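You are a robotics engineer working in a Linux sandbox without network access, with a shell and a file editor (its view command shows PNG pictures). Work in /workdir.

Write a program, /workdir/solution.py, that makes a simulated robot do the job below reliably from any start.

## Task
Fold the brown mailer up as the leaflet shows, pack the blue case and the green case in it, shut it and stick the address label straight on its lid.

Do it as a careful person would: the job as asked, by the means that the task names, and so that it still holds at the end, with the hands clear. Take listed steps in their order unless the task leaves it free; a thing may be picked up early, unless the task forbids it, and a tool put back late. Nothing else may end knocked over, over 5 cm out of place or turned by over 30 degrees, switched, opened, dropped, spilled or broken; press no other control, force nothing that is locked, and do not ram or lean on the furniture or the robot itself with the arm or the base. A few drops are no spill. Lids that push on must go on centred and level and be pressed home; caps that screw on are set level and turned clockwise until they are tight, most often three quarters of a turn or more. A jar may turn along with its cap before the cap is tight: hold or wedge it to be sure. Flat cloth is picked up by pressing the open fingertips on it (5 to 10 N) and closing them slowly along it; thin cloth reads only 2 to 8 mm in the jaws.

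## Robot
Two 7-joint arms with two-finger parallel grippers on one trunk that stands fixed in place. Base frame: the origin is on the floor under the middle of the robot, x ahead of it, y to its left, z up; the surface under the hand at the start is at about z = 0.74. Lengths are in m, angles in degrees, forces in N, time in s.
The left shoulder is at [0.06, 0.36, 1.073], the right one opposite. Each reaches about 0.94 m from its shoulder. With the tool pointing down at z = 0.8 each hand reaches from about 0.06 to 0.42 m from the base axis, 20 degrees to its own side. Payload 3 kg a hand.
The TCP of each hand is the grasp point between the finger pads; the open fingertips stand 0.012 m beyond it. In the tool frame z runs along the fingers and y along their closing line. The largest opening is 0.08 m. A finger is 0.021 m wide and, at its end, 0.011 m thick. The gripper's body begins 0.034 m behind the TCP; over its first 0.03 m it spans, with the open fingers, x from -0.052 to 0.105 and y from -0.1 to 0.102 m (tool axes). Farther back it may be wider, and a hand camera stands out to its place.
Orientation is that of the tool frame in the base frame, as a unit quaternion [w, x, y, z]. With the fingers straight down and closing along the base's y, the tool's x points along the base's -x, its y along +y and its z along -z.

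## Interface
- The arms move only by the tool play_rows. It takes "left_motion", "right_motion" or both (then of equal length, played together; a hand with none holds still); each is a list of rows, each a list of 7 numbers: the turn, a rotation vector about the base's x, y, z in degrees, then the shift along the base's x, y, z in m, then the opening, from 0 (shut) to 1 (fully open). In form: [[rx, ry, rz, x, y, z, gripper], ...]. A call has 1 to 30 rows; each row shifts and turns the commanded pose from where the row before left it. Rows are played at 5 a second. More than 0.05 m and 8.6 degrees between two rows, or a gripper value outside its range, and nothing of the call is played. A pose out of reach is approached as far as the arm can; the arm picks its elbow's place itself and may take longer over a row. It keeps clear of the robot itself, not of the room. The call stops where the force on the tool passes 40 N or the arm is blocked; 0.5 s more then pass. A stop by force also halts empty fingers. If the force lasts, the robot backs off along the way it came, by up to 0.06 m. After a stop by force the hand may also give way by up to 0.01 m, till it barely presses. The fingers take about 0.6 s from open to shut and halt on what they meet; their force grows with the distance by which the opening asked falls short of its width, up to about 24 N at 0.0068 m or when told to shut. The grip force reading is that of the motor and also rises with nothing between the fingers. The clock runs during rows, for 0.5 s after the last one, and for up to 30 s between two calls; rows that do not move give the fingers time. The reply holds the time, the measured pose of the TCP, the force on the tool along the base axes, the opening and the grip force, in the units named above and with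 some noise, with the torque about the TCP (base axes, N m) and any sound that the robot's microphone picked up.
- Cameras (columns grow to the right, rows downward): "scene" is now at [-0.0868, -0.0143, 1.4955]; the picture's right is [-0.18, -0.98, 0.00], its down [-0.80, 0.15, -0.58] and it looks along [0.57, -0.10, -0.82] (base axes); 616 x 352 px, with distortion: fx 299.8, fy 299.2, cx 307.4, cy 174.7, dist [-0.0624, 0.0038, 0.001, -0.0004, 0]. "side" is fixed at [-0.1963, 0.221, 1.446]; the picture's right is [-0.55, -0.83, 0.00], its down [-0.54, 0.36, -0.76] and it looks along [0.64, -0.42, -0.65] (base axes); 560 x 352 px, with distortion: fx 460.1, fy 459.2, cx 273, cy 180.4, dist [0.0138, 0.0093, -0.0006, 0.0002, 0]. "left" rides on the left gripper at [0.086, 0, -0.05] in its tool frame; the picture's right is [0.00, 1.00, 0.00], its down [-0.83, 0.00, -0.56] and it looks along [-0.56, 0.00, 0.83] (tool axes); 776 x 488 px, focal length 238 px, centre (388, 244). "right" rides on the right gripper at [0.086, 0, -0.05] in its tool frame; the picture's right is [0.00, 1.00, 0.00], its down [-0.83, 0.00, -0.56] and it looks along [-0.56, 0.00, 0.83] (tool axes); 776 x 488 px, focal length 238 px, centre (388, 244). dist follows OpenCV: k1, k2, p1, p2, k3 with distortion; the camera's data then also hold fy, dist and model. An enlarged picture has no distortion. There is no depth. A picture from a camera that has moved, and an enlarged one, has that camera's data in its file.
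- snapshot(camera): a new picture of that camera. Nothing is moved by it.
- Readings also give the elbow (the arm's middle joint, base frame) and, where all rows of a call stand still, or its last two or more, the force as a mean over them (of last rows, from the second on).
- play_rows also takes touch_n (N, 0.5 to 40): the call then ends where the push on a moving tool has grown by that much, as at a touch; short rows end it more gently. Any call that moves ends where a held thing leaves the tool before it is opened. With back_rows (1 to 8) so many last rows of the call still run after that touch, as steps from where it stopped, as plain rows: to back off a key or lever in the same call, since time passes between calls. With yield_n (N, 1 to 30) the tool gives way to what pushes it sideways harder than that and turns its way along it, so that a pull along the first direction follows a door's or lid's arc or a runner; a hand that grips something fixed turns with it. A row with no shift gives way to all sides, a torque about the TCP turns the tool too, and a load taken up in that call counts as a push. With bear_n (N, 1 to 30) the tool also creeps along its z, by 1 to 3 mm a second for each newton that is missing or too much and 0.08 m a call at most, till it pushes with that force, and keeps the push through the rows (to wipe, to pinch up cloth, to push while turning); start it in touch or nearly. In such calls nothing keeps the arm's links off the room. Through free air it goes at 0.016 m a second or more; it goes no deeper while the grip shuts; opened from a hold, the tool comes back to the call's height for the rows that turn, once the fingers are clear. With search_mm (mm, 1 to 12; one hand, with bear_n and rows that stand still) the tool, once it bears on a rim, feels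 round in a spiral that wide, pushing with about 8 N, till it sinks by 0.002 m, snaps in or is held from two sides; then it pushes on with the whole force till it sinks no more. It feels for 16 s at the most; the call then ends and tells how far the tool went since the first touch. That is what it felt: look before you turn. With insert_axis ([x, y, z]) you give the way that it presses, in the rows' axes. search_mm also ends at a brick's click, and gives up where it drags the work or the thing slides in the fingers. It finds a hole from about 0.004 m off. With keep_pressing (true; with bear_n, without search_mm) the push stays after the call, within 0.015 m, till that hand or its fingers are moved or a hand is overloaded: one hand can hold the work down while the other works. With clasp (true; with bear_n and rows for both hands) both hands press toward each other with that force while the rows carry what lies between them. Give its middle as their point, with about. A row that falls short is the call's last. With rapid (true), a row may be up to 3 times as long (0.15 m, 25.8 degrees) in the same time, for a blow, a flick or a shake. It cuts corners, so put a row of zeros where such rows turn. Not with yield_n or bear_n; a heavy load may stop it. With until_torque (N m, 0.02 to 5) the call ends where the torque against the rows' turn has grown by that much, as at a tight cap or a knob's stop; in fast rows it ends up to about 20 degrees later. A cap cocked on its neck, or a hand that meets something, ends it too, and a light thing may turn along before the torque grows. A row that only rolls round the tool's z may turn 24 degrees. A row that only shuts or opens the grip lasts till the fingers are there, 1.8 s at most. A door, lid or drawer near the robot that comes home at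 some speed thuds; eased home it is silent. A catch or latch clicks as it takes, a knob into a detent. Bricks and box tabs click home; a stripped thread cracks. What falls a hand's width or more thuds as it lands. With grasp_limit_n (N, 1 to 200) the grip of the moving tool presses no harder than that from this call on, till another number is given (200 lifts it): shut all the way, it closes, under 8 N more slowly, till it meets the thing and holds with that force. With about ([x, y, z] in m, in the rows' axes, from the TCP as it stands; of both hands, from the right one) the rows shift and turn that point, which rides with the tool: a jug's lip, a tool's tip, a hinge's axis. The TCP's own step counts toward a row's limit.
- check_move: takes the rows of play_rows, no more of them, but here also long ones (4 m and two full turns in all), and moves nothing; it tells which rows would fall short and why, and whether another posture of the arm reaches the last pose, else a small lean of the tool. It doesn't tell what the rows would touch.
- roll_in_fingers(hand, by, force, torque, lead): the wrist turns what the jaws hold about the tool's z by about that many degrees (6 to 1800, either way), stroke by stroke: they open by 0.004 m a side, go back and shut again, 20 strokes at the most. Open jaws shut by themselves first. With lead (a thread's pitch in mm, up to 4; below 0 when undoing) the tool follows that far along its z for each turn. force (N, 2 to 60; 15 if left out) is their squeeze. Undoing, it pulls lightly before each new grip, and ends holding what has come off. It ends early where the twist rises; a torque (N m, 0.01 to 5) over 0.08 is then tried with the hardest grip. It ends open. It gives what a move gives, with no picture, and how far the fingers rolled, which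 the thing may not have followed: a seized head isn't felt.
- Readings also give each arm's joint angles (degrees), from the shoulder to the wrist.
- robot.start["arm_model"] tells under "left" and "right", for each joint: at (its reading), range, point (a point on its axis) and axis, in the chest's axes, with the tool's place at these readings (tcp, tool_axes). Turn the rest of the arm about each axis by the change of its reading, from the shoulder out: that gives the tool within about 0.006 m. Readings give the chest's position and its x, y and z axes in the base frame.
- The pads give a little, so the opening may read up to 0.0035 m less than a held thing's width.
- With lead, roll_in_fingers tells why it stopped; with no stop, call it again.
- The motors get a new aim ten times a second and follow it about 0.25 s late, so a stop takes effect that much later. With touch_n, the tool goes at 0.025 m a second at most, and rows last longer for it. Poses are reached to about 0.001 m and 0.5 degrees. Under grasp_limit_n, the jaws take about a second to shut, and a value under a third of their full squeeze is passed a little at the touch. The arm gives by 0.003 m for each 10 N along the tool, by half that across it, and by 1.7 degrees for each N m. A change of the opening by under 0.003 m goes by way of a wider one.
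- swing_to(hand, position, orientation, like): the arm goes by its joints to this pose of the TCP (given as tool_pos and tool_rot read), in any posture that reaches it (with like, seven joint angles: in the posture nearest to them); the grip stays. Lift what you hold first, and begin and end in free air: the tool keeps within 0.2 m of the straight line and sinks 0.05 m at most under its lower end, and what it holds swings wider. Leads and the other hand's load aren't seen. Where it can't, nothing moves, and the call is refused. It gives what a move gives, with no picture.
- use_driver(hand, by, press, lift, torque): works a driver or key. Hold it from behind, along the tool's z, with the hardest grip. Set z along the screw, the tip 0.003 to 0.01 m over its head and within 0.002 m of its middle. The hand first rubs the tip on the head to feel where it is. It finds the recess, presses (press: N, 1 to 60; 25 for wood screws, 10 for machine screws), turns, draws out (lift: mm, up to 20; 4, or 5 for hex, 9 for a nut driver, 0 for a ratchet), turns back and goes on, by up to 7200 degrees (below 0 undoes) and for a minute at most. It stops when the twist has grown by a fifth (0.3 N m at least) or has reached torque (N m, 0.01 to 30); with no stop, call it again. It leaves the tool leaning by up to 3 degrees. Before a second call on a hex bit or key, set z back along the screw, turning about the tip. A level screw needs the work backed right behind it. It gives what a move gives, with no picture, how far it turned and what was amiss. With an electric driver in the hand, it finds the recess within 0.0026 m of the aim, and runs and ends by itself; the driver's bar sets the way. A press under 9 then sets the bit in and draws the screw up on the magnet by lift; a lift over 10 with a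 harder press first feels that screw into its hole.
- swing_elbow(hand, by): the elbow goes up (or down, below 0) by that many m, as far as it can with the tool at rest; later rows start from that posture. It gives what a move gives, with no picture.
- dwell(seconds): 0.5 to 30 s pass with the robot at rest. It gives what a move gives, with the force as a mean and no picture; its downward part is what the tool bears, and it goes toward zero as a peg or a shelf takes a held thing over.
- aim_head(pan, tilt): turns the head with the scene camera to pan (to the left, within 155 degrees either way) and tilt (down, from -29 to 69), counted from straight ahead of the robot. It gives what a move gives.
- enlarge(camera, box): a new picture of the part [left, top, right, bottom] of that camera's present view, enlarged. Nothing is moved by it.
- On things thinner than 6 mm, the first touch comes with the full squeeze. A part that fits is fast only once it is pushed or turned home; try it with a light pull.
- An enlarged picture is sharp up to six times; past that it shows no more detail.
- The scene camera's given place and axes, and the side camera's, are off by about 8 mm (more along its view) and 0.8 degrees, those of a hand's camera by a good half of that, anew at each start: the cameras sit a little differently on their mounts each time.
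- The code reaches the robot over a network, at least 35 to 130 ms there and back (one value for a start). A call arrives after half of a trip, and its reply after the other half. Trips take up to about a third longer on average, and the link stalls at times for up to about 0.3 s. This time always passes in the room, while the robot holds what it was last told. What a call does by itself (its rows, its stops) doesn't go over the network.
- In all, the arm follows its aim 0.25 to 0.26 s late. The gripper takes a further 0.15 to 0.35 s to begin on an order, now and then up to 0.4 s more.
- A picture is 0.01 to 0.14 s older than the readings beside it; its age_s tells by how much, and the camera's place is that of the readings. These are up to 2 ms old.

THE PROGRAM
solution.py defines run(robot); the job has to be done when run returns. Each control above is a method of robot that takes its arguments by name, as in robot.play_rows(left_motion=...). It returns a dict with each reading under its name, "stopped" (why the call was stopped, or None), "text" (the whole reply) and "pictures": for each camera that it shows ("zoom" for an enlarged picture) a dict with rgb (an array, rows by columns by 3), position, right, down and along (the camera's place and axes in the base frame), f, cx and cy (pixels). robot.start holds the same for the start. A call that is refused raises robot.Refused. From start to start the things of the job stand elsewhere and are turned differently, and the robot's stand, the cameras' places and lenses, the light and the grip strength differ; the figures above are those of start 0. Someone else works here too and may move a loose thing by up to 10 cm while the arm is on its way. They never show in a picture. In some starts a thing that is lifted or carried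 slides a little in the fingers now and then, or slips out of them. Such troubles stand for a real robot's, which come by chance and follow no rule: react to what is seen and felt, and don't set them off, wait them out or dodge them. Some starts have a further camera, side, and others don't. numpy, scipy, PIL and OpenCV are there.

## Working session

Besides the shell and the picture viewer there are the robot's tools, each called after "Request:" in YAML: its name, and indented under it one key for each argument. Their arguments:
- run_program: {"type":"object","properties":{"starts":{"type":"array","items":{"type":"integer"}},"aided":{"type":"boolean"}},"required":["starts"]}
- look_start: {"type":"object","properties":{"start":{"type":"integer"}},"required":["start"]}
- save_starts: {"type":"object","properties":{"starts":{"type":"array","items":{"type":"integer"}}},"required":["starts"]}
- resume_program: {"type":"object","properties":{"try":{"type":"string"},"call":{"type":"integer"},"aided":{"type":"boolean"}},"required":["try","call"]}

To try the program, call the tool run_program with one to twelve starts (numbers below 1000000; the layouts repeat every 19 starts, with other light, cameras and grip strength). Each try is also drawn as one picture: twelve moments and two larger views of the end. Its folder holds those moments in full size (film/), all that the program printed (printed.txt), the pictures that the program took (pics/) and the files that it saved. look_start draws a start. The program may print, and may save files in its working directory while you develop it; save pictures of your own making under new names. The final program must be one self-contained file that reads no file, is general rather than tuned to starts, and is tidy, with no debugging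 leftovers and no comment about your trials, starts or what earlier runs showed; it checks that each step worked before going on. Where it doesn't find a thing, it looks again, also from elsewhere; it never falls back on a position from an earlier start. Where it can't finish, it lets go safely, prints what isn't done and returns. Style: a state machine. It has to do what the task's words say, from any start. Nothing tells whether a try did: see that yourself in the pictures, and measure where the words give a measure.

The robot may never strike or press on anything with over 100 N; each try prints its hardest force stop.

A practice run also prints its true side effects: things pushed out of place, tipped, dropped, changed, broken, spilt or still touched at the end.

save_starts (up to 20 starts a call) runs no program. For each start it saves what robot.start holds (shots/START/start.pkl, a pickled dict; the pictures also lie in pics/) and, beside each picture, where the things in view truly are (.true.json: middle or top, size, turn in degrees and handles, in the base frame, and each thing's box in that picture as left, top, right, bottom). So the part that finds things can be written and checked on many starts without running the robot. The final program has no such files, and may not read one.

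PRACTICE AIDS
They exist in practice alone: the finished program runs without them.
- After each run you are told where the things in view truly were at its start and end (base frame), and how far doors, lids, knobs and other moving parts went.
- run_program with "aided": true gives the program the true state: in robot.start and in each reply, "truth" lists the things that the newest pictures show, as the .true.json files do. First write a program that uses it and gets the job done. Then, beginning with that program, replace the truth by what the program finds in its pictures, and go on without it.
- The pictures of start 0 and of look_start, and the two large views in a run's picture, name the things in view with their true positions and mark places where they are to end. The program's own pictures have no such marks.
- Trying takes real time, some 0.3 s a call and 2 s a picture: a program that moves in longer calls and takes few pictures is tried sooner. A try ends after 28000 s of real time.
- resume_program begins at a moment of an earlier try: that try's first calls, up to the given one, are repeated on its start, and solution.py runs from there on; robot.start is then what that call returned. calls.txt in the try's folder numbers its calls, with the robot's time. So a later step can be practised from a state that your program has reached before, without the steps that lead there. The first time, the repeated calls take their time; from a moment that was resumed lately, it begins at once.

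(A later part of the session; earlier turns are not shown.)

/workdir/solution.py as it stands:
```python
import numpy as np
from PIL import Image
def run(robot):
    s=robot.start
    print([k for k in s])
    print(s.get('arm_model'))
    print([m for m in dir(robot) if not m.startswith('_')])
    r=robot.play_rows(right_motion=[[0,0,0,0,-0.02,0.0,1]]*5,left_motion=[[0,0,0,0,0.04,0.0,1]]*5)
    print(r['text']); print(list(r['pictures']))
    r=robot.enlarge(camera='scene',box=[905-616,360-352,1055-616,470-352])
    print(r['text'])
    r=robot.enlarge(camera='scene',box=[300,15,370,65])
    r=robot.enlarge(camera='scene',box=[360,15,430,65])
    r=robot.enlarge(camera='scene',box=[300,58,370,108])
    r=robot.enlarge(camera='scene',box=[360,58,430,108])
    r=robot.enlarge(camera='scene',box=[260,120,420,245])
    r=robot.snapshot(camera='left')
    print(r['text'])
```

View /workdir/runs/002_start4/film.png

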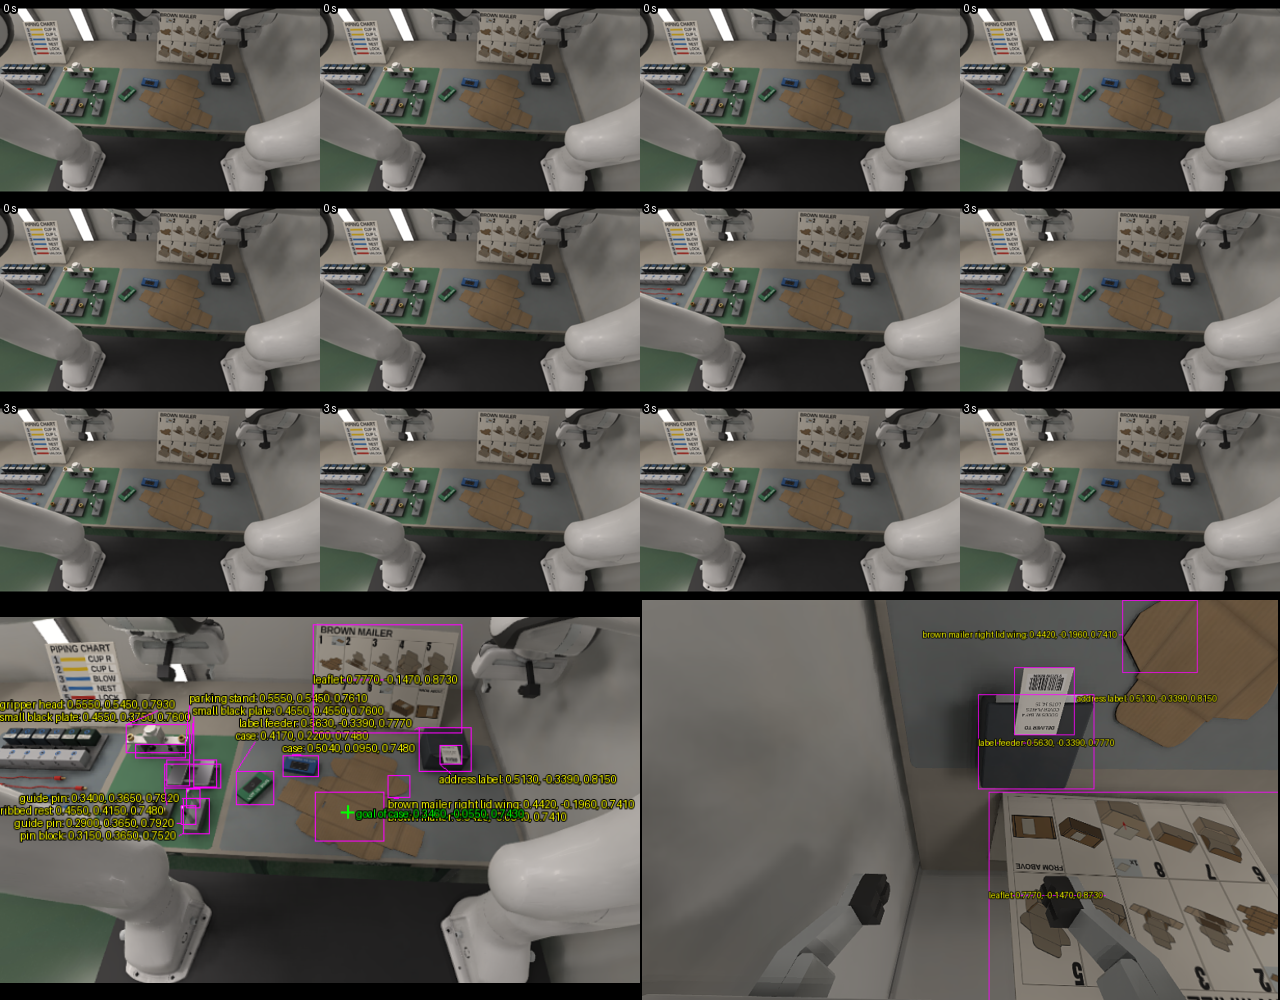

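```bash
cd /workdir/runs/002_start4/pics; python3 -c "
from PIL import Image
ims=[Image.open(f'00{i}_zoom.png') for i in range(2,8)]
print([i.size for i in ims])
w,h=ims[1].size
W=Image.new('RGB',(w*2,h*2))
for j in range(4): W.paste(ims[1+j],((j%2)*w,(j//2)*h))
W=W.resize((int(w*2*1.5),int(h*2*1.5)),Image.LANCZOS)
W.save('/tmp/leaf.png')
"; cat 003_zoom.json
```

```text
[(616, 353), (616, 353), (616, 353), (616, 353), (616, 353), (616, 353)]
{"position": [-0.089, 0.0037, 1.4918], "right": [0.049, -0.9988, 0.0], "down": [-0.8418, -0.0413, -0.5381], "along": [0.5375, 0.0263, -0.8429], "f": 2010.5, "cx": 118.9, "cy": 1094.6, "age_s": 0.113}
```

View /tmp/leaf.png

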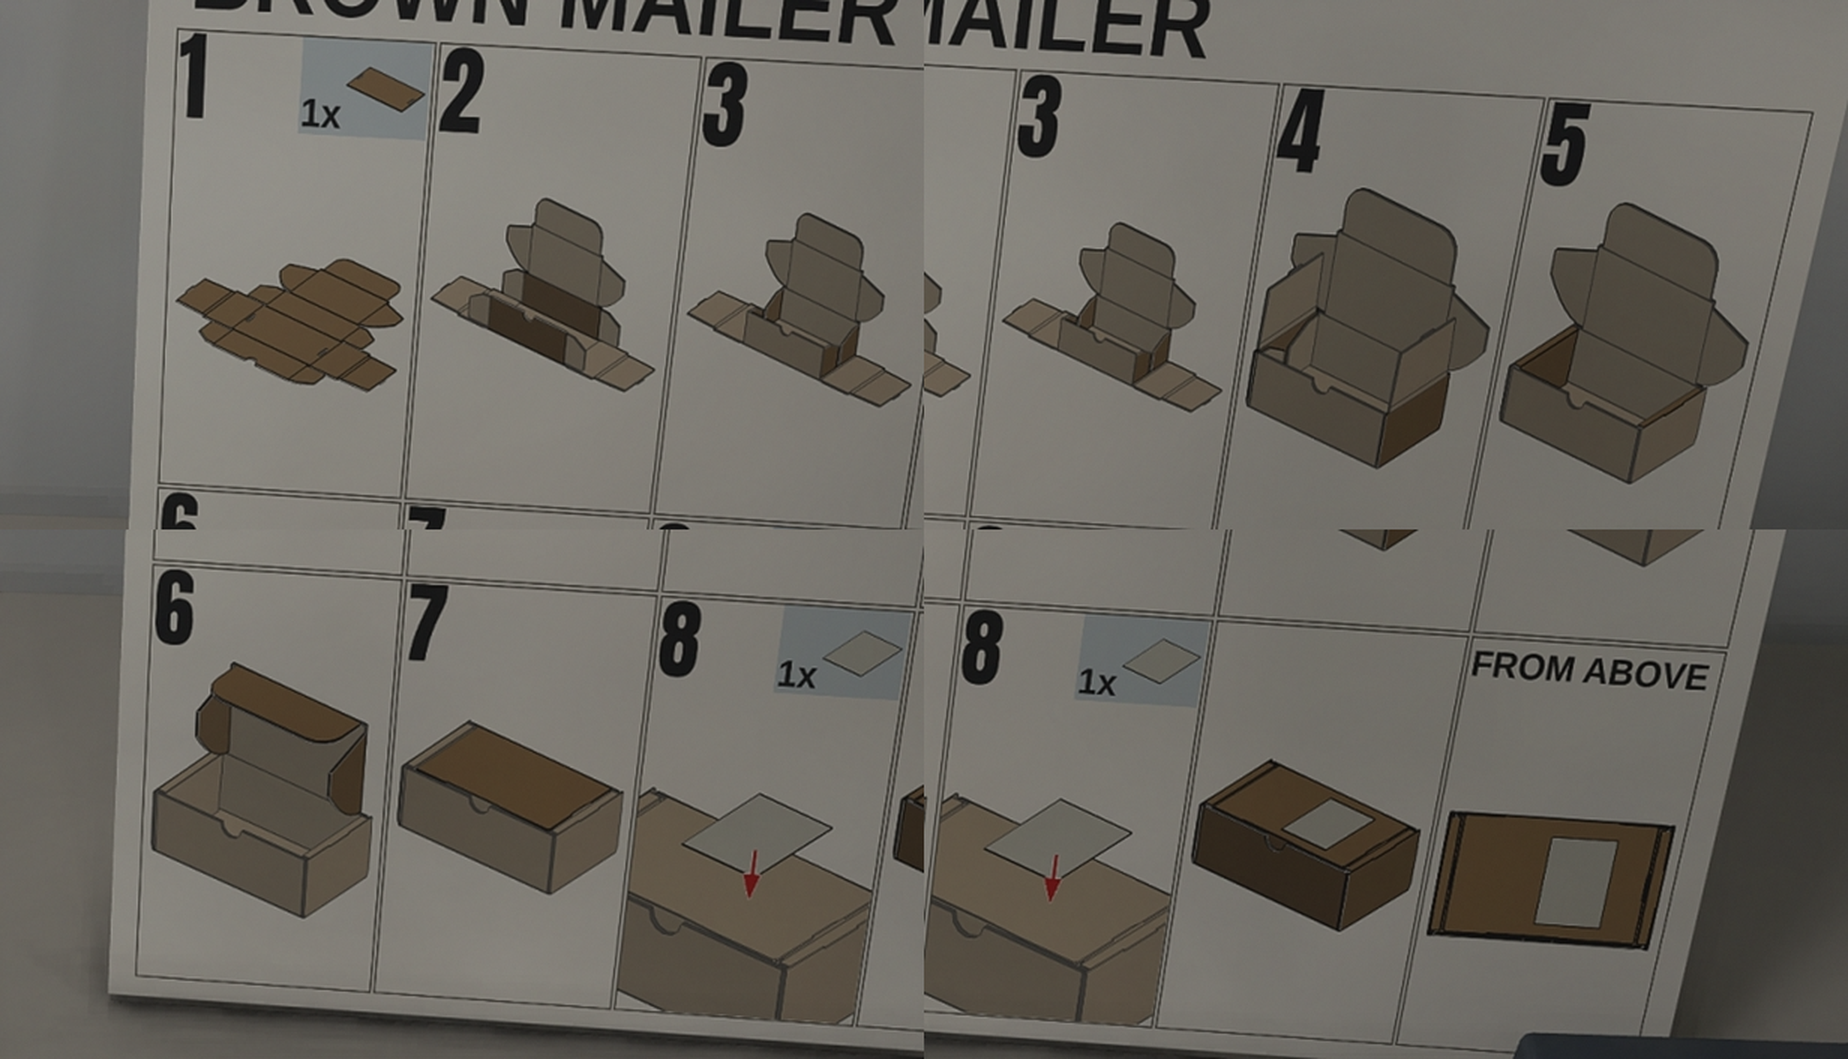

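View /workdir/runs/002_start4/pics/007_zoom.png

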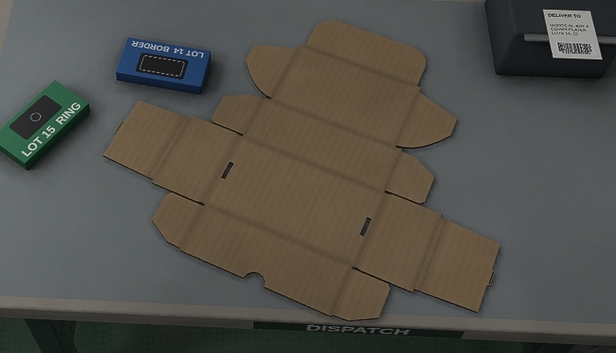

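```bash
cd /workdir; cat > /tmp/geo.py <<'E'
import json,glob,numpy as np,collections
acc=collections.defaultdict(list)
for s in range(19):
    d={}
    for f in glob.glob(f'shots/{s}/pics/*.true.json'):
        for t in json.load(open(f))['things']: d[t['name']]=t
    m=d['brown mailer']; c=np.array(m['centre']); a=np.radians(m['yaw'])
    R=np.array([[np.cos(a),-np.sin(a),0],[np.sin(a),np.cos(a),0],[0,0,1]])
    for n,t in d.items():
        if n.startswith('brown mailer '):
            for k in ('centre','pivot','top'):
                if k in t: acc[n,k].append(R.T@(np.array(t[k])-c))
            if 'handles' in t: acc[n,'handle'].append(R.T@(np.array(t['handles'][0])-c))
            if 'axis' in t: acc[n,'axis'].append(R.T@np.array(t['axis'])/1000)
    acc['z','z'].append(np.array([m['centre'][2],*m['foot_top_z']]))
    if 'leaflet' in d: print(s,d['leaflet'])
    if 'label feeder' in d:
        f=d['label feeder']; a=np.radians(f['yaw']);R=np.array([[np.cos(a),-np.sin(a),0],[np.sin(a),np.cos(a),0],[0,0,1]])
        acc['label','infeeder'].append(R.T@(np.array(d['address label']['centre'])-f['centre']))
for k in sorted(acc): print(k,len(acc[k]),np.round(np.mean(acc[k],0)*1000,1))
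E
python3 /tmp/geo.py; MUJOCO_GL=osmesa python3 -c "
import mujoco
m=mujoco.MjModel.from_xml_string('<mujoco><worldbody><geom size=\"1\"/></worldbody></mujoco>')
r=mujoco.Renderer(m)
" 2>&1 | tail -1;  MUJOCO_GL=egl python3 -c "
import mujoco
m=mujoco.MjModel.from_xml_string('<mujoco><worldbody><geom size=\"1\"/></worldbody></mujoco>')
r=mujoco.Renderer(m)
" 2>&1 | tail -1
```

```text
4 {'name': 'leaflet', 'centre': [0.777, -0.147, 0.873], 'size': [0.42, 0.193, 0.265], 'yaw': -93.0, 'tilt': 0, 'foot_top_z': [0.74, 1.005], 'box': [0, 238, 353, 464]}
12 {'name': 'leaflet', 'centre': [0.928, 0.002, 0.873], 'size': [0.42, 0.193, 0.265], 'yaw': -78.0, 'tilt': 0, 'foot_top_z': [0.74, 1.005], 'box': [159, 246, 451, 455]}
14 {'name': 'leaflet', 'centre': [0.781, -0.055, 0.873], 'size': [0.42, 0.193, 0.265], 'yaw': -76.0, 'tilt': 0, 'foot_top_z': [0.74, 1.005], 'box': [148, 145, 514, 417]}
('brown mailer back wall', 'axis') 5 [1. 0. 0.]
('brown mailer back wall', 'centre') 5 [-0.6 74.9  0. ]
('brown mailer back wall', 'pivot') 5 [-0.3 45.6  0. ]
('brown mailer front wall', 'axis') 9 [-1. -0.  0.]
('brown mailer front wall', 'centre') 9 [  0.  -74.4   0. ]
('brown mailer front wall', 'pivot') 9 [  0.  -45.6   0. ]
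('brown mailer inside', 'top') 19 [-0.1  4.   1.2]
('brown mailer left back ear', 'axis') 13 [-0.  1.  0.]
('brown mailer left back ear', 'centre') 13 [-99.7  72.6   0. ]
('brown mailer left back ear', 'handle') 13 [-113.7   69.     0. ]
('brown mailer left back ear', 'pivot') 13 [-80.2  75.1   0. ]
('brown mailer left front ear', 'axis') 8 [0. 1. 0.]
('brown mailer left front ear', 'centre') 8 [-99.6 -72.9   0. ]
('brown mailer left front ear', 'handle') 8 [-113.4  -69.2    0. ]
('brown mailer left front ear', 'pivot') 8 [-79.9 -75.3   0. ]
('brown mailer left inner wall', 'axis') 12 [-0.  1.  0.]
('brown mailer left inner wall', 'centre') 12 [-176.5   -0.5    0. ]
('brown mailer left inner wall', 'handle') 12 [-197.3   -0.3    0. ]
('brown mailer left inner wall', 'pivot') 12 [-148.1   -0.2    0. ]
('brown mailer left lid wing', 'axis') 12 [-0.  1.  0.]
('brown mailer left lid wing', 'centre') 12 [-92.9 146.9   0. ]
('brown mailer left lid wing', 'handle') 12 [-113.2  155.3    0. ]
('brown mailer left lid wing', 'pivot') 12 [-72.2 145.8   0. ]
('brown mailer left outer wall', 'axis') 9 [-0.  1.  0.]
('brown mailer left outer wall', 'centre') 9 [-112.7   -0.4    0. ]
('brown mailer left outer wall', 'pivot') 9 [-83.3  -0.4   0. ]
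('brown mailer left wall top', 'axis') 10 [-0.  1.  0.]
('brown mailer left wall top', 'centre') 10 [-145.    -0.3    0. ]
('brown mailer left wall top', 'pivot') 10 [-141.5   -0.4    0. ]
('brown mailer lid', 'axis') 10 [ 1. -0.  0.]
('brown mailer lid', 'centre') 10 [-1.000e-01  1.471e+02  0.000e+00]
('brown mailer lid', 'pivot') 10 [ 1.000e-01  1.036e+02 -1.000e-01]
('brown mailer right back ear', 'axis') 7 [ 0. -1.  0.]
('brown mailer right back ear', 'centre') 7 [99.5 73.3  0. ]
('brown mailer right back ear', 'handle') 7 [113.3  69.6   0. ]
('brown mailer right back ear', 'pivot') 7 [79.8 75.7  0. ]
('brown mailer right front ear', 'axis') 7 [ 0. -1.  0.]
('brown mailer right front ear', 'centre') 7 [ 99.6 -72.9   0. ]
('brown mailer right front ear', 'handle') 7 [113.6 -69.    0. ]
('brown mailer right front ear', 'pivot') 7 [ 79.9 -75.1   0. ]
('brown mailer right inner wall', 'axis') 10 [ 0. -1.  0.]
('brown mailer right inner wall', 'centre') 10 [176.2   0.    0. ]
('brown mailer right inner wall', 'handle') 10 [197.  -0.   0.]
('brown mailer right inner wall', 'pivot') 10 [1.479e+02 1.000e-01 0.000e+00]
('brown mailer right lid wing', 'axis') 11 [ 0. -1.  0.]
('brown mailer right lid wing', 'centre') 11 [ 92.7 147.2   0. ]
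('brown mailer right lid wing', 'handle') 11 [112.9 155.6   0. ]
('brown mailer right lid wing', 'pivot') 11 [ 71.8 146.1   0. ]
('brown mailer right outer wall', 'axis') 6 [ 0. -1.  0.]
('brown mailer right outer wall', 'centre') 6 [112.4  -0.    0. ]
('brown mailer right outer wall', 'pivot') 6 [83.3  0.1  0. ]
('brown mailer right wall top', 'axis') 9 [ 0. -1.  0.]
('brown mailer right wall top', 'centre') 9 [ 1.447e+02 -1.000e-01  0.000e+00]
('brown mailer right wall top', 'pivot') 9 [ 1.41e+02 -1.00e-01  0.00e+00]
('brown mailer tuck flap', 'axis') 11 [ 1. -0.  0.]
('brown mailer tuck flap', 'centre') 11 [-1.000e-01  2.164e+02 -1.000e-01]
('brown mailer tuck flap', 'handle') 11 [ 1.000e-01  2.341e+02 -1.000e-01]
('brown mailer tuck flap', 'pivot') 11 [-0.000e+00  1.912e+02 -1.000e-01]
('label', 'infeeder') 16 [ -0. -50.  38.]
('z', 'z') 19 [741.8 740.  743. ]
AttributeError: 'NoneType' object has no attribute 'glGetError'
AttributeError: 'NoneType' object has no attribute 'eglQueryString'
```

```bash
cd /workdir; cat > /tmp/rect.py <<'E'
import json,numpy as np,cv2
cam=json.load(open('runs/002_start4/pics/007_zoom.json')); im=cv2.imread('runs/002_start4/pics/007_zoom.png')
c=np.array([0.342,-0.054,0.743]);a=np.radians(-113)
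S=4000
xs=np.arange(-0.22,0.22,1/S); ys=np.arange(0.26,-0.12,-1/S)
X,Y=np.meshgrid(xs,ys)
P=np.stack([c[0]+np.cos(a)*X-np.sin(a)*Y,c[1]+np.sin(a)*X+np.cos(a)*Y,X*0+c[2]],-1)-cam['position']
z=P@cam['along'];u=cam['f']*(P@cam['right'])/z+cam['cx'];v=cam['f']*(P@cam['down'])/z+cam['cy']
o=cv2.remap(im,u.astype('f'),v.astype('f'),cv2.INTER_CUBIC)
o=np.clip(o*1.7,0,255).astype('uint8')
for x in np.arange(-0.2,0.21,0.02):
    i=int((x+0.22)*S); cv2.line(o,(i,0),(i,o.shape[0]),(255,255,0),1); cv2.putText(o,'%d'%round(x*1000),(i+2,15),0,0.5,(0,255,255))
for y in np.arange(-0.1,0.25,0.02):
    i=int((0.26-y)*S); cv2.line(o,(0,i),(o.shape[1],i),(255,255,0),1); cv2.putText(o,'%d'%round(y*1000),(2,i-2),0,0.5,(0,255,255))
cv2.imwrite('/tmp/rect.png',o)
E
python3 /tmp/rect.py
```

```text
(no output)
```

View /tmp/rect.png

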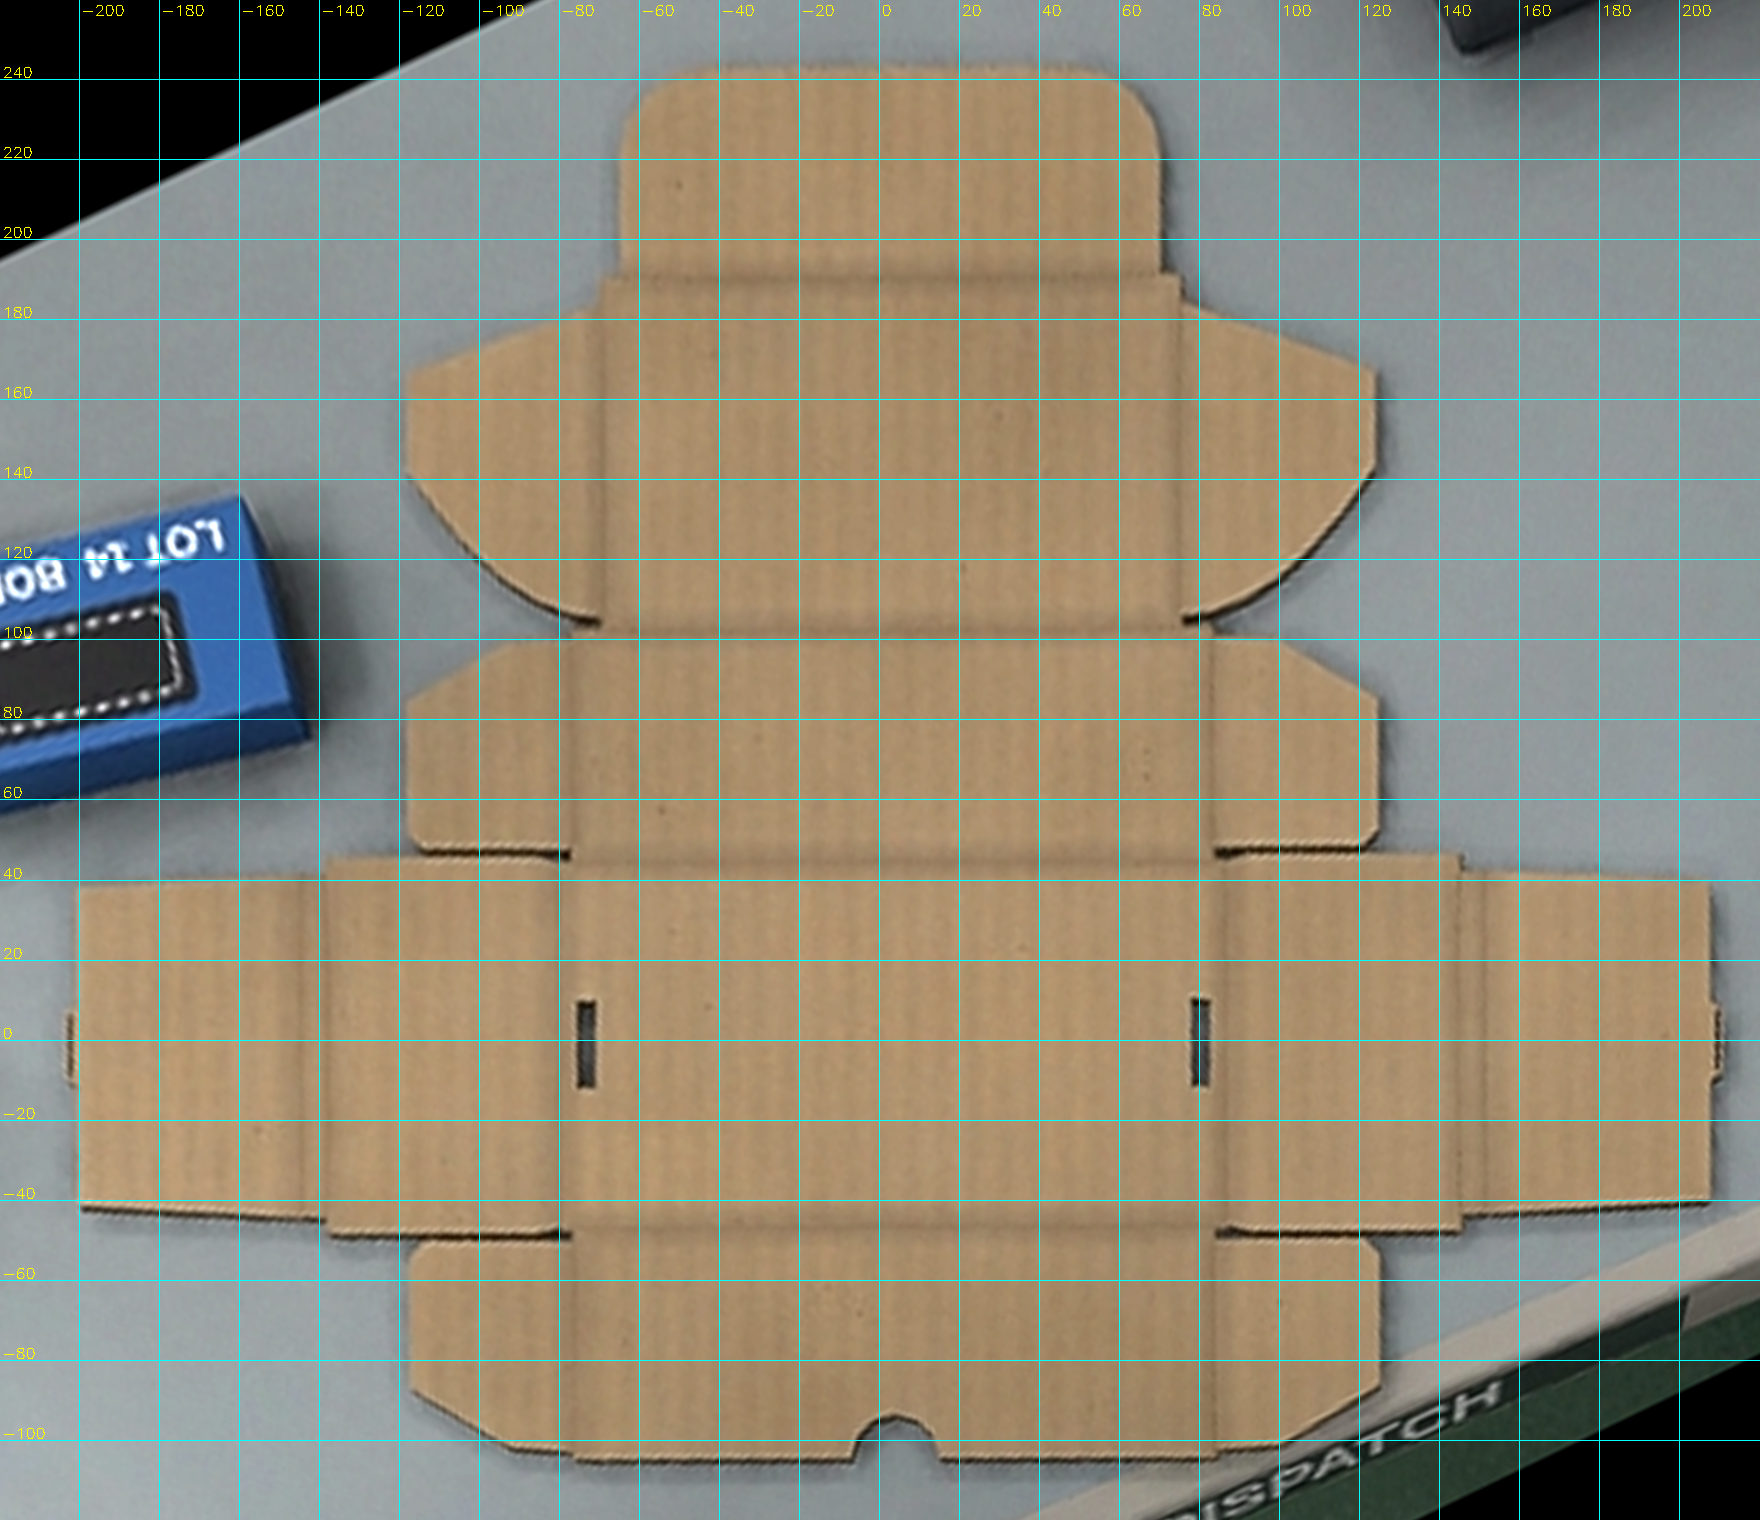

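```bash
mkdir -p /workdir/dev; cd /workdir/dev; cat > lib.py <<'E'
import time
import numpy as np
import cv2
from scipy.spatial.transform import Rotation as Rot
np.set_printoptions(precision=4,suppress=True,linewidth=200)
A=np.array
def rot(ax,deg):
    ax={'x':(1,0,0),'y':(0,1,0),'z':(0,0,1)}.get(ax,ax) if isinstance(ax,str) else ax
    ax=A(ax,float); return Rot.from_rotvec(ax/np.linalg.norm(ax)*np.radians(deg)).as_matrix()
def quat(q): return Rot.from_quat([q[1],q[2],q[3],q[0]]).as_matrix()
def unit(v): v=A(v,float); return v/np.linalg.norm(v)
def frame(z,x):
    z=unit(z); x=A(x,float); x=unit(x-z*(x@z)); return np.column_stack([x,np.cross(z,x),z])
DOWN=np.diag([-1.,1,-1])
class Bot:
    def __init__(s,robot):
        s.r=robot; s.last=robot.start; s.cmd={}; s.g={}
        s.truth={}
        for h in('left','right'):
            s.cmd[h]=s.pose(h); s.g[h]=min(1,max(0,s.last[h+'_gripper_width']/0.08))
            if s.g[h]<0.1: s.g[h]=0
        s.note(robot.start)
    def note(s,r):
        if 'left_tool_pos' in r: s.last=r
        for t in r.get('truth',[]) or []: s.truth[t['name']]=t
        return r
    def pose(s,h): return A(s.last[h+'_tool_pos']),quat(s.last[h+'_tool_rot'])
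    def force(s,h): return A(s.last[h+'_force'])
    def rows(s,h,way,step,turn):
        p,R=s.cmd[h]; g=s.g[h]; out=[]; cnt=[]
        for w in way:
            p2=p if w[0] is None else A(w[0],float); R2=R if len(w)<2 or w[1] is None else w[1]
            g2=g if len(w)<3 or w[2] is None else w[2]
            rv=Rot.from_matrix(R2@R.T).as_rotvec(degrees=True)
            n=max(1,int(np.ceil(max(np.linalg.norm(p2-p)/step,np.linalg.norm(rv)/turn)-1e-6)))
            out.append((rv,p2-p,g,g2)); cnt.append(n); p,R,g=p2,R2,g2
        return out,cnt
    def go(s,left=None,right=None,step=0.04,turn=8,hold=0,say=True,**kw):
        ways={h:(w if isinstance(w,list) else [w]) for h,w in(('left',left),('right',right)) if w is not None}
        seg={h:s.rows(h,w,step,turn) for h,w in ways.items()}
        cnt=np.max([c for _,c in seg.values()],0)
        rows={h:[[*map(float,rv/n),*map(float,d/n),float(g2)] for (rv,d,g,g2),n in zip(seg[h][0],cnt) for k in range(n)] for h in ways}
        for h in rows: rows[h]+=[[0,0,0,0,0,0,rows[h][-1][6]]]*hold
        N=len(next(iter(rows.values())))
        for i in range(0,N,30):
            r=s.note(s.r.play_rows(**{h+'_motion':v[i:i+30] for h,v in rows.items()},**kw))
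            for h,v in rows.items():
                p,R=s.cmd[h]
                for row in v[i:i+30]:
                    p=p+row[3:6]; R=Rot.from_rotvec(row[:3],degrees=True).as_matrix()@R; s.g[h]=row[6]
                s.cmd[h]=(p,R)
            err={h:(s.pose(h)[0]-s.cmd[h][0],np.degrees(Rot.from_matrix(s.pose(h)[1]@s.cmd[h][1].T).magnitude())) for h in rows}
            if say or r['stopped']:
                print('t=%.1f'%r['clock'],' | '.join('%s p%s e%s a%.1f F%s w%.4f'%(h[0],s.pose(h)[0],np.round(err[h][0]*1000,1),err[h][1],s.force(h),r[h+'_gripper_width']) for h in rows),r['stopped'] or '',extra(r))
            if r['stopped'] or 'bear_n' in kw or 'yield_n' in kw:
                for h in rows: s.cmd[h]=s.pose(h)
                if r['stopped']: break
        return r
    def zoom(s,P,size=0.15,cam='scene'):
        c=s.r.start['pictures'].get(cam) if not hasattr(s,'cams') else s.cams[cam]
        if c is None:
            s.cams=getattr(s,'cams',{}); c=s.cams[cam]=s.r.snapshot(camera=cam)['pictures'][cam]
        d=A(P)-c['position']; z=d@c['along']; u=c['f']*(d@c['right'])/z+c['cx']; v=c['f']*(d@c['down'])/z+c['cy']
        H,W=c['rgb'].shape[:2]; w=c['f']*size/z; h=w*H/W
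        return s.note(s.r.enlarge(camera=cam,box=[int(max(0,u-w)),int(max(0,v-h)),int(min(W,u+w)),int(min(H,v+h))]))
    def angles(s,r):
        print('   ANG',{t['name'][13:]:t['now'] for t in r.get('truth',[]) if 'now' in t}, [(t['centre'],t['yaw'],t['tilt']) for t in r.get('truth',[]) if t['name']=='brown mailer'])
KNOWN=('clock','left_','right_','chest','head pan','left joints','right joints')
def extra(r): return [l for l in r['text'].split('\n') if not l.startswith(KNOWN)] or ''
E
cat > mk.sh <<'E'
#!/bin/bash
cd /workdir/dev; cat lib.py "$@" > ../solution.py
E
chmod +x mk.sh
cat > e1.py <<'E'
def run(robot):
    b=Bot(robot)
    b.angles(b.zoom(b.truth['brown mailer']['centre'],0.3))
    P=A([0.45,-0.1,1.0])
    b.go(left=([0.5,0.35,1.05],))
    c=robot.start['pictures']['scene']
    v=unit(P-c['position'])
    z=frame(v,[0,0,-1])[:,0]
    for k,g in ((0,1),(0,0),(90,0),(180,0.5)):
        R=frame(z,-v)@rot('z',k)
        b.go(right=(P,R,g),hold=3)
        b.zoom(P-z*0.01,0.08)
        if g!=0 or k==90: b.zoom(P-z*0.1,0.3)
        print(b.pose('right'))
    robot.snapshot(camera='right')
E
./mk.sh e1.py
```

```text
(no output)
```

Request:
run_program:
  starts: [18]
  aided: true

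```text
start 18: the program ran to its end; ended at 14 s after 14 calls; force stops 0; side effects: none; picture: runs/003_start18/film.png
truly, at the start (base frame, m): brown mailer middle [0.506, -0.101, 0.742], turned -84.0 degrees; case middle [0.502, 0.146, 0.748], turned 5.0 degrees; brown mailer inside top [0.51, -0.1, 0.743], turned -84.0 degrees; case middle [0.658, 0.142, 0.748], turned 80.0 degrees; address label middle [0.629, -0.439, 0.815], turned -58.0 degrees; brown mailer left inner wall middle [0.488, 0.075, 0.742], turned to -0.0 degrees (shut 90.0, open 0.0); brown mailer left back ear middle [0.568, 0.005, 0.742], turned to 0.0 degrees (shut 90.0, open 0.0); brown mailer left wall top middle [0.491, 0.043, 0.742], turned to -0.0 degrees (shut 90.0, open 0.0); brown mailer left lid wing middle [0.642, 0.006, 0.742], turned to -0.0 degrees (shut 90.0, open 0.0); guide pin middle [0.54, 0.365, 0.792], turned -90.0 degrees; brown mailer left outer wall middle [0.494, 0.011, 0.742], turned to -0.0 degrees (shut 90.0, open 0.0); guide pin middle [0.49, 0.365, 0.792], turned -90.0 degrees; brown mailer right inner wall middle [0.523, -0.276, 0.742], turned to -0.0 degrees (shut 90.0, open 0.0); label feeder middle [0.672, -0.413, 0.777], turned -58.0 degrees; brown mailer right wall top middle [0.52, -0.245, 0.742], turned to -0.0 degrees (shut 90.0, open 0.0); small black plate middle [0.655, 0.375, 0.76], turned -90.0 degrees
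truly, at the end (base frame, m): brown mailer middle [0.506, -0.101, 0.742], turned -84.0 degrees; case middle [0.502, 0.146, 0.748], turned 5.0 degrees; brown mailer inside top [0.51, -0.1, 0.743], turned -84.0 degrees; case middle [0.658, 0.142, 0.748], turned 80.0 degrees; address label middle [0.629, -0.439, 0.815], turned -58.0 degrees; brown mailer front wall middle [0.432, -0.108, 0.742], turned to -0.0 degrees (shut 90.0, open 0.0); guide pin middle [0.49, 0.365, 0.792], turned -90.0 degrees; guide pin middle [0.54, 0.365, 0.792], turned -90.0 degrees; brown mailer left front ear middle [0.423, -0.009, 0.742], turned to -0.0 degrees (shut 90.0, open 0.0); brown mailer right front ear middle [0.443, -0.207, 0.742], turned to -0.0 degrees (shut 90.0, open 0.0); brown mailer left outer wall middle [0.494, 0.011, 0.742], turned to -0.0 degrees (shut 90.0, open 0.0); brown mailer right outer wall middle [0.517, -0.213, 0.742], turned to -0.0 degrees (shut 90.0, open 0.0); brown mailer back wall middle [0.58, -0.093, 0.742], turned to -0.1 degrees (shut 90.0, open 0.0); brown mailer left wall top middle [0.491, 0.043, 0.742], turned to -0.0 degrees (shut 90.0, open 0.0); pin block middle [0.515, 0.365, 0.752], turned -90.0 degrees; brown mailer left back ear middle [0.568, 0.005, 0.742], turned to 0.0 degrees (shut 90.0, open 0.0)
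truly, parts that move: brown mailer left inner wall turns from 90 (shut) to 0 (open) degrees: -0 at the start, -0 to -0 on the way, -0 at the end; brown mailer left back ear turns from 90 (shut) to 0 (open) degrees: 0 at the start, 0 to 0 on the way, 0 at the end; brown mailer left wall top turns from 90 (shut) to 0 (open) degrees: -0 at the start, -0 to -0 on the way, -0 at the end; brown mailer left lid wing turns from 90 (shut) to 0 (open) degrees: -0 at the start, -0 to -0 on the way, -0 at the end; brown mailer left outer wall turns from 90 (shut) to 0 (open) degrees: -0 at the start, -0 to -0 on the way, -0 at the end; brown mailer right inner wall turns from 90 (shut) to 0 (open) degrees: -0 at the start, -0 to -0 on the way, -0 at the end; brown mailer right wall top turns from 90 (shut) to 0 (open) degrees: -0 at the start, -0 to -0 on the way, -0 at the end; brown mailer right outer wall turns from 90 (shut) to 0 (open) degrees: -0 at the start, -0 to -0 on the way, -0 at the end
   ANG {'left inner wall': -0.0, 'left back ear': 0.0, 'left wall top': -0.0, 'left lid wing': -0.0, 'left outer wall': -0.0, 'right inner wall': -0.0, 'right wall top': -0.0} [([0.506, -0.101, 0.742], -84.0, 0)]
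t=2.0 l p[0.5003 0.349  1.0523] e[ 0.3 -1.   2.3] a0.4 F[0.1 0.1 0.2] w0.0800  
t=4.6 r p[ 0.4503 -0.1002  0.9988] e[ 0.3 -0.2 -1.2] a0.4 F[-0.3  0.1  0.3] w0.0800  
(array([ 0.4503, -0.1002,  0.9988]), array([[-0.7265,  0.1415, -0.6725],
       [ 0.1036,  0.9899,  0.0963],
       [ 0.6794,  0.0003, -0.7338]]))
t=6.9 r p[ 0.4503 -0.1003  0.9988] e[ 0.3 -0.3 -1.2] a0.4 F[ 1.1  0.5 -0.6] w0.0001  
(array([ 0.4503, -0.1003,  0.9988]), array([[-0.7265,  0.1422, -0.6723],
       [ 0.1029,  0.9898,  0.0982],
       [ 0.6795,  0.0021, -0.7337]]))
t=10.5 r p[ 0.4495 -0.0999  1.0006] e[-0.5  0.1  0.6] a0.3 F[-0.4  0.7 -0.3] w0.0001  
(array([ 0.4495, -0.0999,  1.0006]), array([[ 0.1438,  0.7257, -0.6728],
       [ 0.9896, -0.1057,  0.0975],
       [-0.0003, -0.6799, -0.7334]]))
t=13.9 r p[ 0.4499 -0.0997  1.0005] e[-0.1  0.3  0.5] a40.7 F[-0.1 -1.  -0.2] w0.0398  ['right hand out of reach, approached as far as the arm can: row 7 (row 7: joint 2, 7 at its end (1 is at the shoulder); short by 0.001 m and 3.0 degrees)']
(array([ 0.4499, -0.0997,  1.0005]), array([[ 0.6396,  0.3566, -0.681 ],
       [ 0.5643, -0.8194,  0.1009],
       [-0.522 , -0.4488, -0.7253]]))
```

```bash
cd /workdir; cat runs/*_start18/printed.txt; ls runs/*_start18/pics
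```

```text
   ANG {'left inner wall': -0.0, 'left back ear': 0.0, 'left wall top': -0.0, 'left lid wing': -0.0, 'left outer wall': -0.0, 'right inner wall': -0.0, 'right wall top': -0.0} [([0.506, -0.101, 0.742], -84.0, 0)]
t=2.0 l p[0.5003 0.349  1.0523] e[ 0.3 -1.   2.3] a0.4 F[0.1 0.1 0.2] w0.0800  
t=4.6 r p[ 0.4503 -0.1002  0.9988] e[ 0.3 -0.2 -1.2] a0.4 F[-0.3  0.1  0.3] w0.0800  
(array([ 0.4503, -0.1002,  0.9988]), array([[-0.7265,  0.1415, -0.6725],
       [ 0.1036,  0.9899,  0.0963],
       [ 0.6794,  0.0003, -0.7338]]))
t=6.9 r p[ 0.4503 -0.1003  0.9988] e[ 0.3 -0.3 -1.2] a0.4 F[ 1.1  0.5 -0.6] w0.0001  
(array([ 0.4503, -0.1003,  0.9988]), array([[-0.7265,  0.1422, -0.6723],
       [ 0.1029,  0.9898,  0.0982],
       [ 0.6795,  0.0021, -0.7337]]))
t=10.5 r p[ 0.4495 -0.0999  1.0006] e[-0.5  0.1  0.6] a0.3 F[-0.4  0.7 -0.3] w0.0001  
(array([ 0.4495, -0.0999,  1.0006]), array([[ 0.1438,  0.7257, -0.6728],
       [ 0.9896, -0.1057,  0.0975],
       [-0.0003, -0.6799, -0.7334]]))
t=13.9 r p[ 0.4499 -0.0997  1.0005] e[-0.1  0.3  0.5] a40.7 F[-0.1 -1.  -0.2] w0.0398  ['right hand out of reach, approached as far as the arm can: row 7 (row 7: joint 2, 7 at its end (1 is at the shoulder); short by 0.001 m and 3.0 degrees)']
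(array([ 0.4499, -0.0997,  1.0005]), array([[ 0.6396,  0.3566, -0.681 ],
       [ 0.5643, -0.8194,  0.1009],
       [-0.522 , -0.4488, -0.7253]]))
000_left.json
000_left.png
000_right.json
000_right.png
000_scene.json
000_scene.png
000_side.json
000_side.png
001_zoom.json
001_zoom.png
004_zoom.json
004_zoom.png
005_zoom.json
005_zoom.png
008_zoom.json
008_zoom.png
010_zoom.json
010_zoom.png
011_zoom.json
011_zoom.png
014_zoom.json
014_zoom.png
015_zoom.json
015_zoom.png
016_right.json
016_right.png
```

```bash
cd /workdir; cat > dev/mont.py <<'E'
import sys,glob,os,cv2,numpy as np
# usage: mont.py rundir [cols] [scale] [first:last] [pattern]
d=sys.argv[1]
if not os.path.isdir(d): d=sorted(glob.glob('/workdir/runs/'+('*' if d=='last' else d+'*')),key=lambda p:(int(os.path.basename(p).split('_')[0])))[-1]
cols=int(sys.argv[2]) if len(sys.argv)>2 else 3
sc=float(sys.argv[3]) if len(sys.argv)>3 else 1
fs=sorted([f for f in glob.glob(d+'/pics/*'+(sys.argv[5] if len(sys.argv)>5 else '')+'*.png') if not os.path.basename(f).startswith('000_')],key=lambda f:int(os.path.basename(f).split('_')[0]))
if len(sys.argv)>4: fs=eval('fs[%s]'%sys.argv[4]) if ':' in sys.argv[4] else [fs[int(i)] for i in sys.argv[4].split(',') if i]
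w,h=int(616*sc),int(370*sc)
W=np.zeros((h*((len(fs)+cols-1)//cols),w*cols,3),np.uint8)
for j,f in enumerate(fs):
    i=cv2.imread(f); k=min(w/i.shape[1],h/i.shape[0]); i=cv2.resize(i,None,fx=k,fy=k,interpolation=cv2.INTER_AREA if k<1 else cv2.INTER_CUBIC)[:h,:w]
    i=np.clip(255*(i/max(60,np.percentile(i,99)))**0.8,0,255).astype(np.uint8)
    cv2.putText(i,os.path.basename(f)[:-4],(3,14),0,0.5,(0,255,255),1)
    W[(j//cols)*h:(j//cols)*h+i.shape[0],(j%cols)*w:(j%cols)*w+i.shape[1]]=i
cv2.imwrite('/tmp/m.png',W); print(d,len(fs))
E
python3 dev/mont.py last 3 1
```

```text
/workdir/runs/003_start18 9
```

View /tmp/m.png

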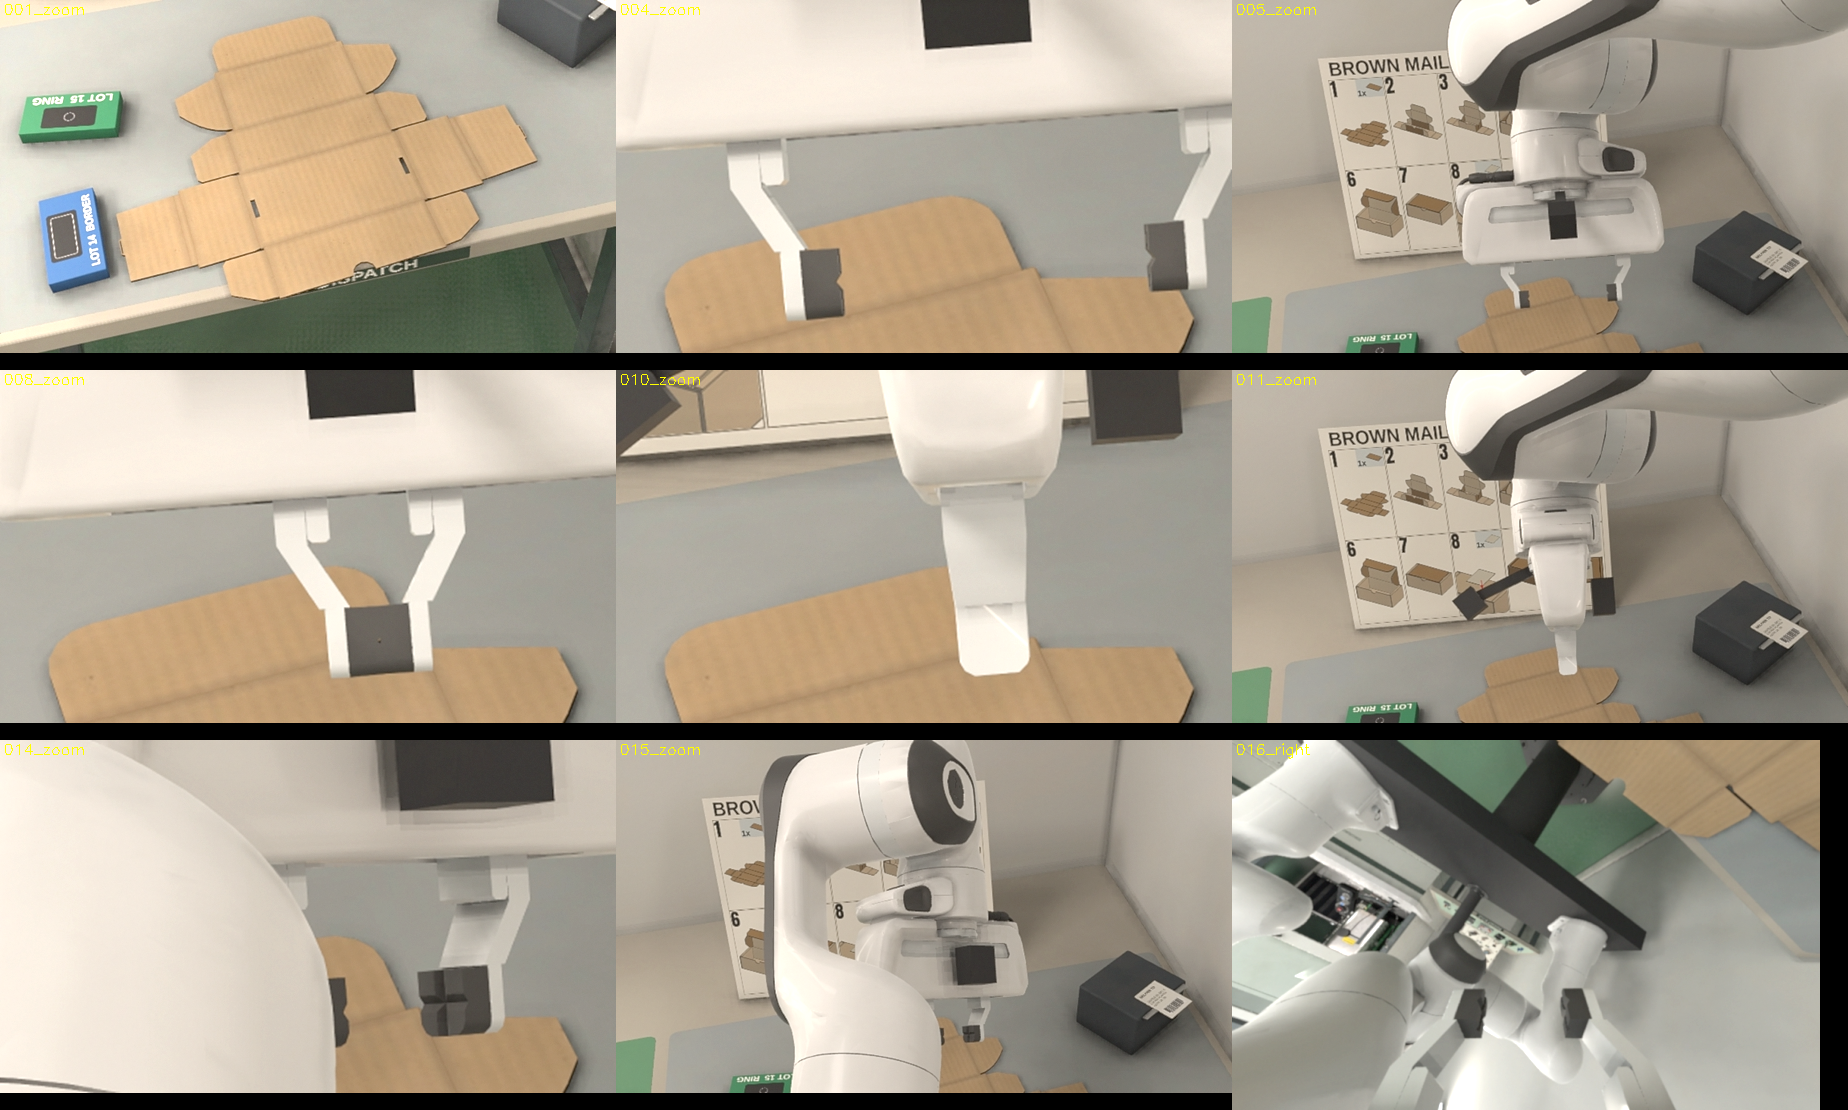

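```bash
cd /workdir/dev; cat >> lib.py <<'E'
class Frame:
    def __init__(s,c,yaw): s.c=A([c[0],c[1],0.74]); s.R=rot('z',yaw); s.yaw=yaw
    def __call__(s,x,y,z): return s.c+s.R@A([x,y,z])/1000
    def inv(s,p): return s.R.T@(A(p)-s.c)*1000
    def ori(s,z,x): return s.R@frame(z,x)
def tip(p,R,off): return p-R@A(off)/1000
def mframe(b):
    t=b.truth['brown mailer']; return Frame(t['centre'],t['yaw'])
E
cat > e2.py <<'E'
def run(robot):
    b=Bot(robot); M=mframe(b)
    RL=M.ori([0.35,0,-1],[-1,0,0])
    RR=M.R@rot('y',4)@frame([0,0,-1],[0,-1,0])
    print(RR, RL)
    # far finger pad edge: tool y sign toward +x of mailer
    sg=np.sign(RR[:,1]@M.R[:,0]); off=[0,40*sg,12]
    b.go(left=[(tip(M(-40,0,120),RL,[0,0,12]),RL,0),(tip(M(-40,0,15),RL,[0,0,12]),)],right=[(tip(M(215,0,120),RR,off),RR,1),(tip(M(215,0,12),RR,off),)])
    b.go(left=(b.cmd['left'][0]-[0,0,0.02],),step=0.002,touch_n=3)
    b.go(left=(None,),hold=5,bear_n=8,keep_pressing=True)
    b.go(right=(b.cmd['right'][0]-[0,0,0.02],),step=0.002,touch_n=2)
    b.go(right=(None,),hold=3)
    p=b.pose('right')[0]; q=M.inv(p+RR@A(off)/1000); print('touch at',q)
    z0=q[2]+0.5
    b.go(right=(tip(M(215,0,z0),RR,off),),hold=2)
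    b.zoom(M(190,0,10),0.09)
    b.go(right=(tip(M(200,0,z0),RR,off),),step=0.001,touch_n=3)
    q=M.inv(b.pose('right')[0]+RR@A(off)/1000); print('edge at',q)
    b.go(right=(None,),hold=3)
    for dx,dz in((-0.5,3),(-1.5,8),(-3,15),(-6,25)):
        b.go(right=(tip(M(q[0]+dx,0,z0+dz),RR,off),),step=0.002,hold=2)
        b.zoom(M(160,0,10),0.12)
        b.angles(robot.snapshot(camera='right'))
E
./mk.sh e2.py
```

```text
(no output)
```

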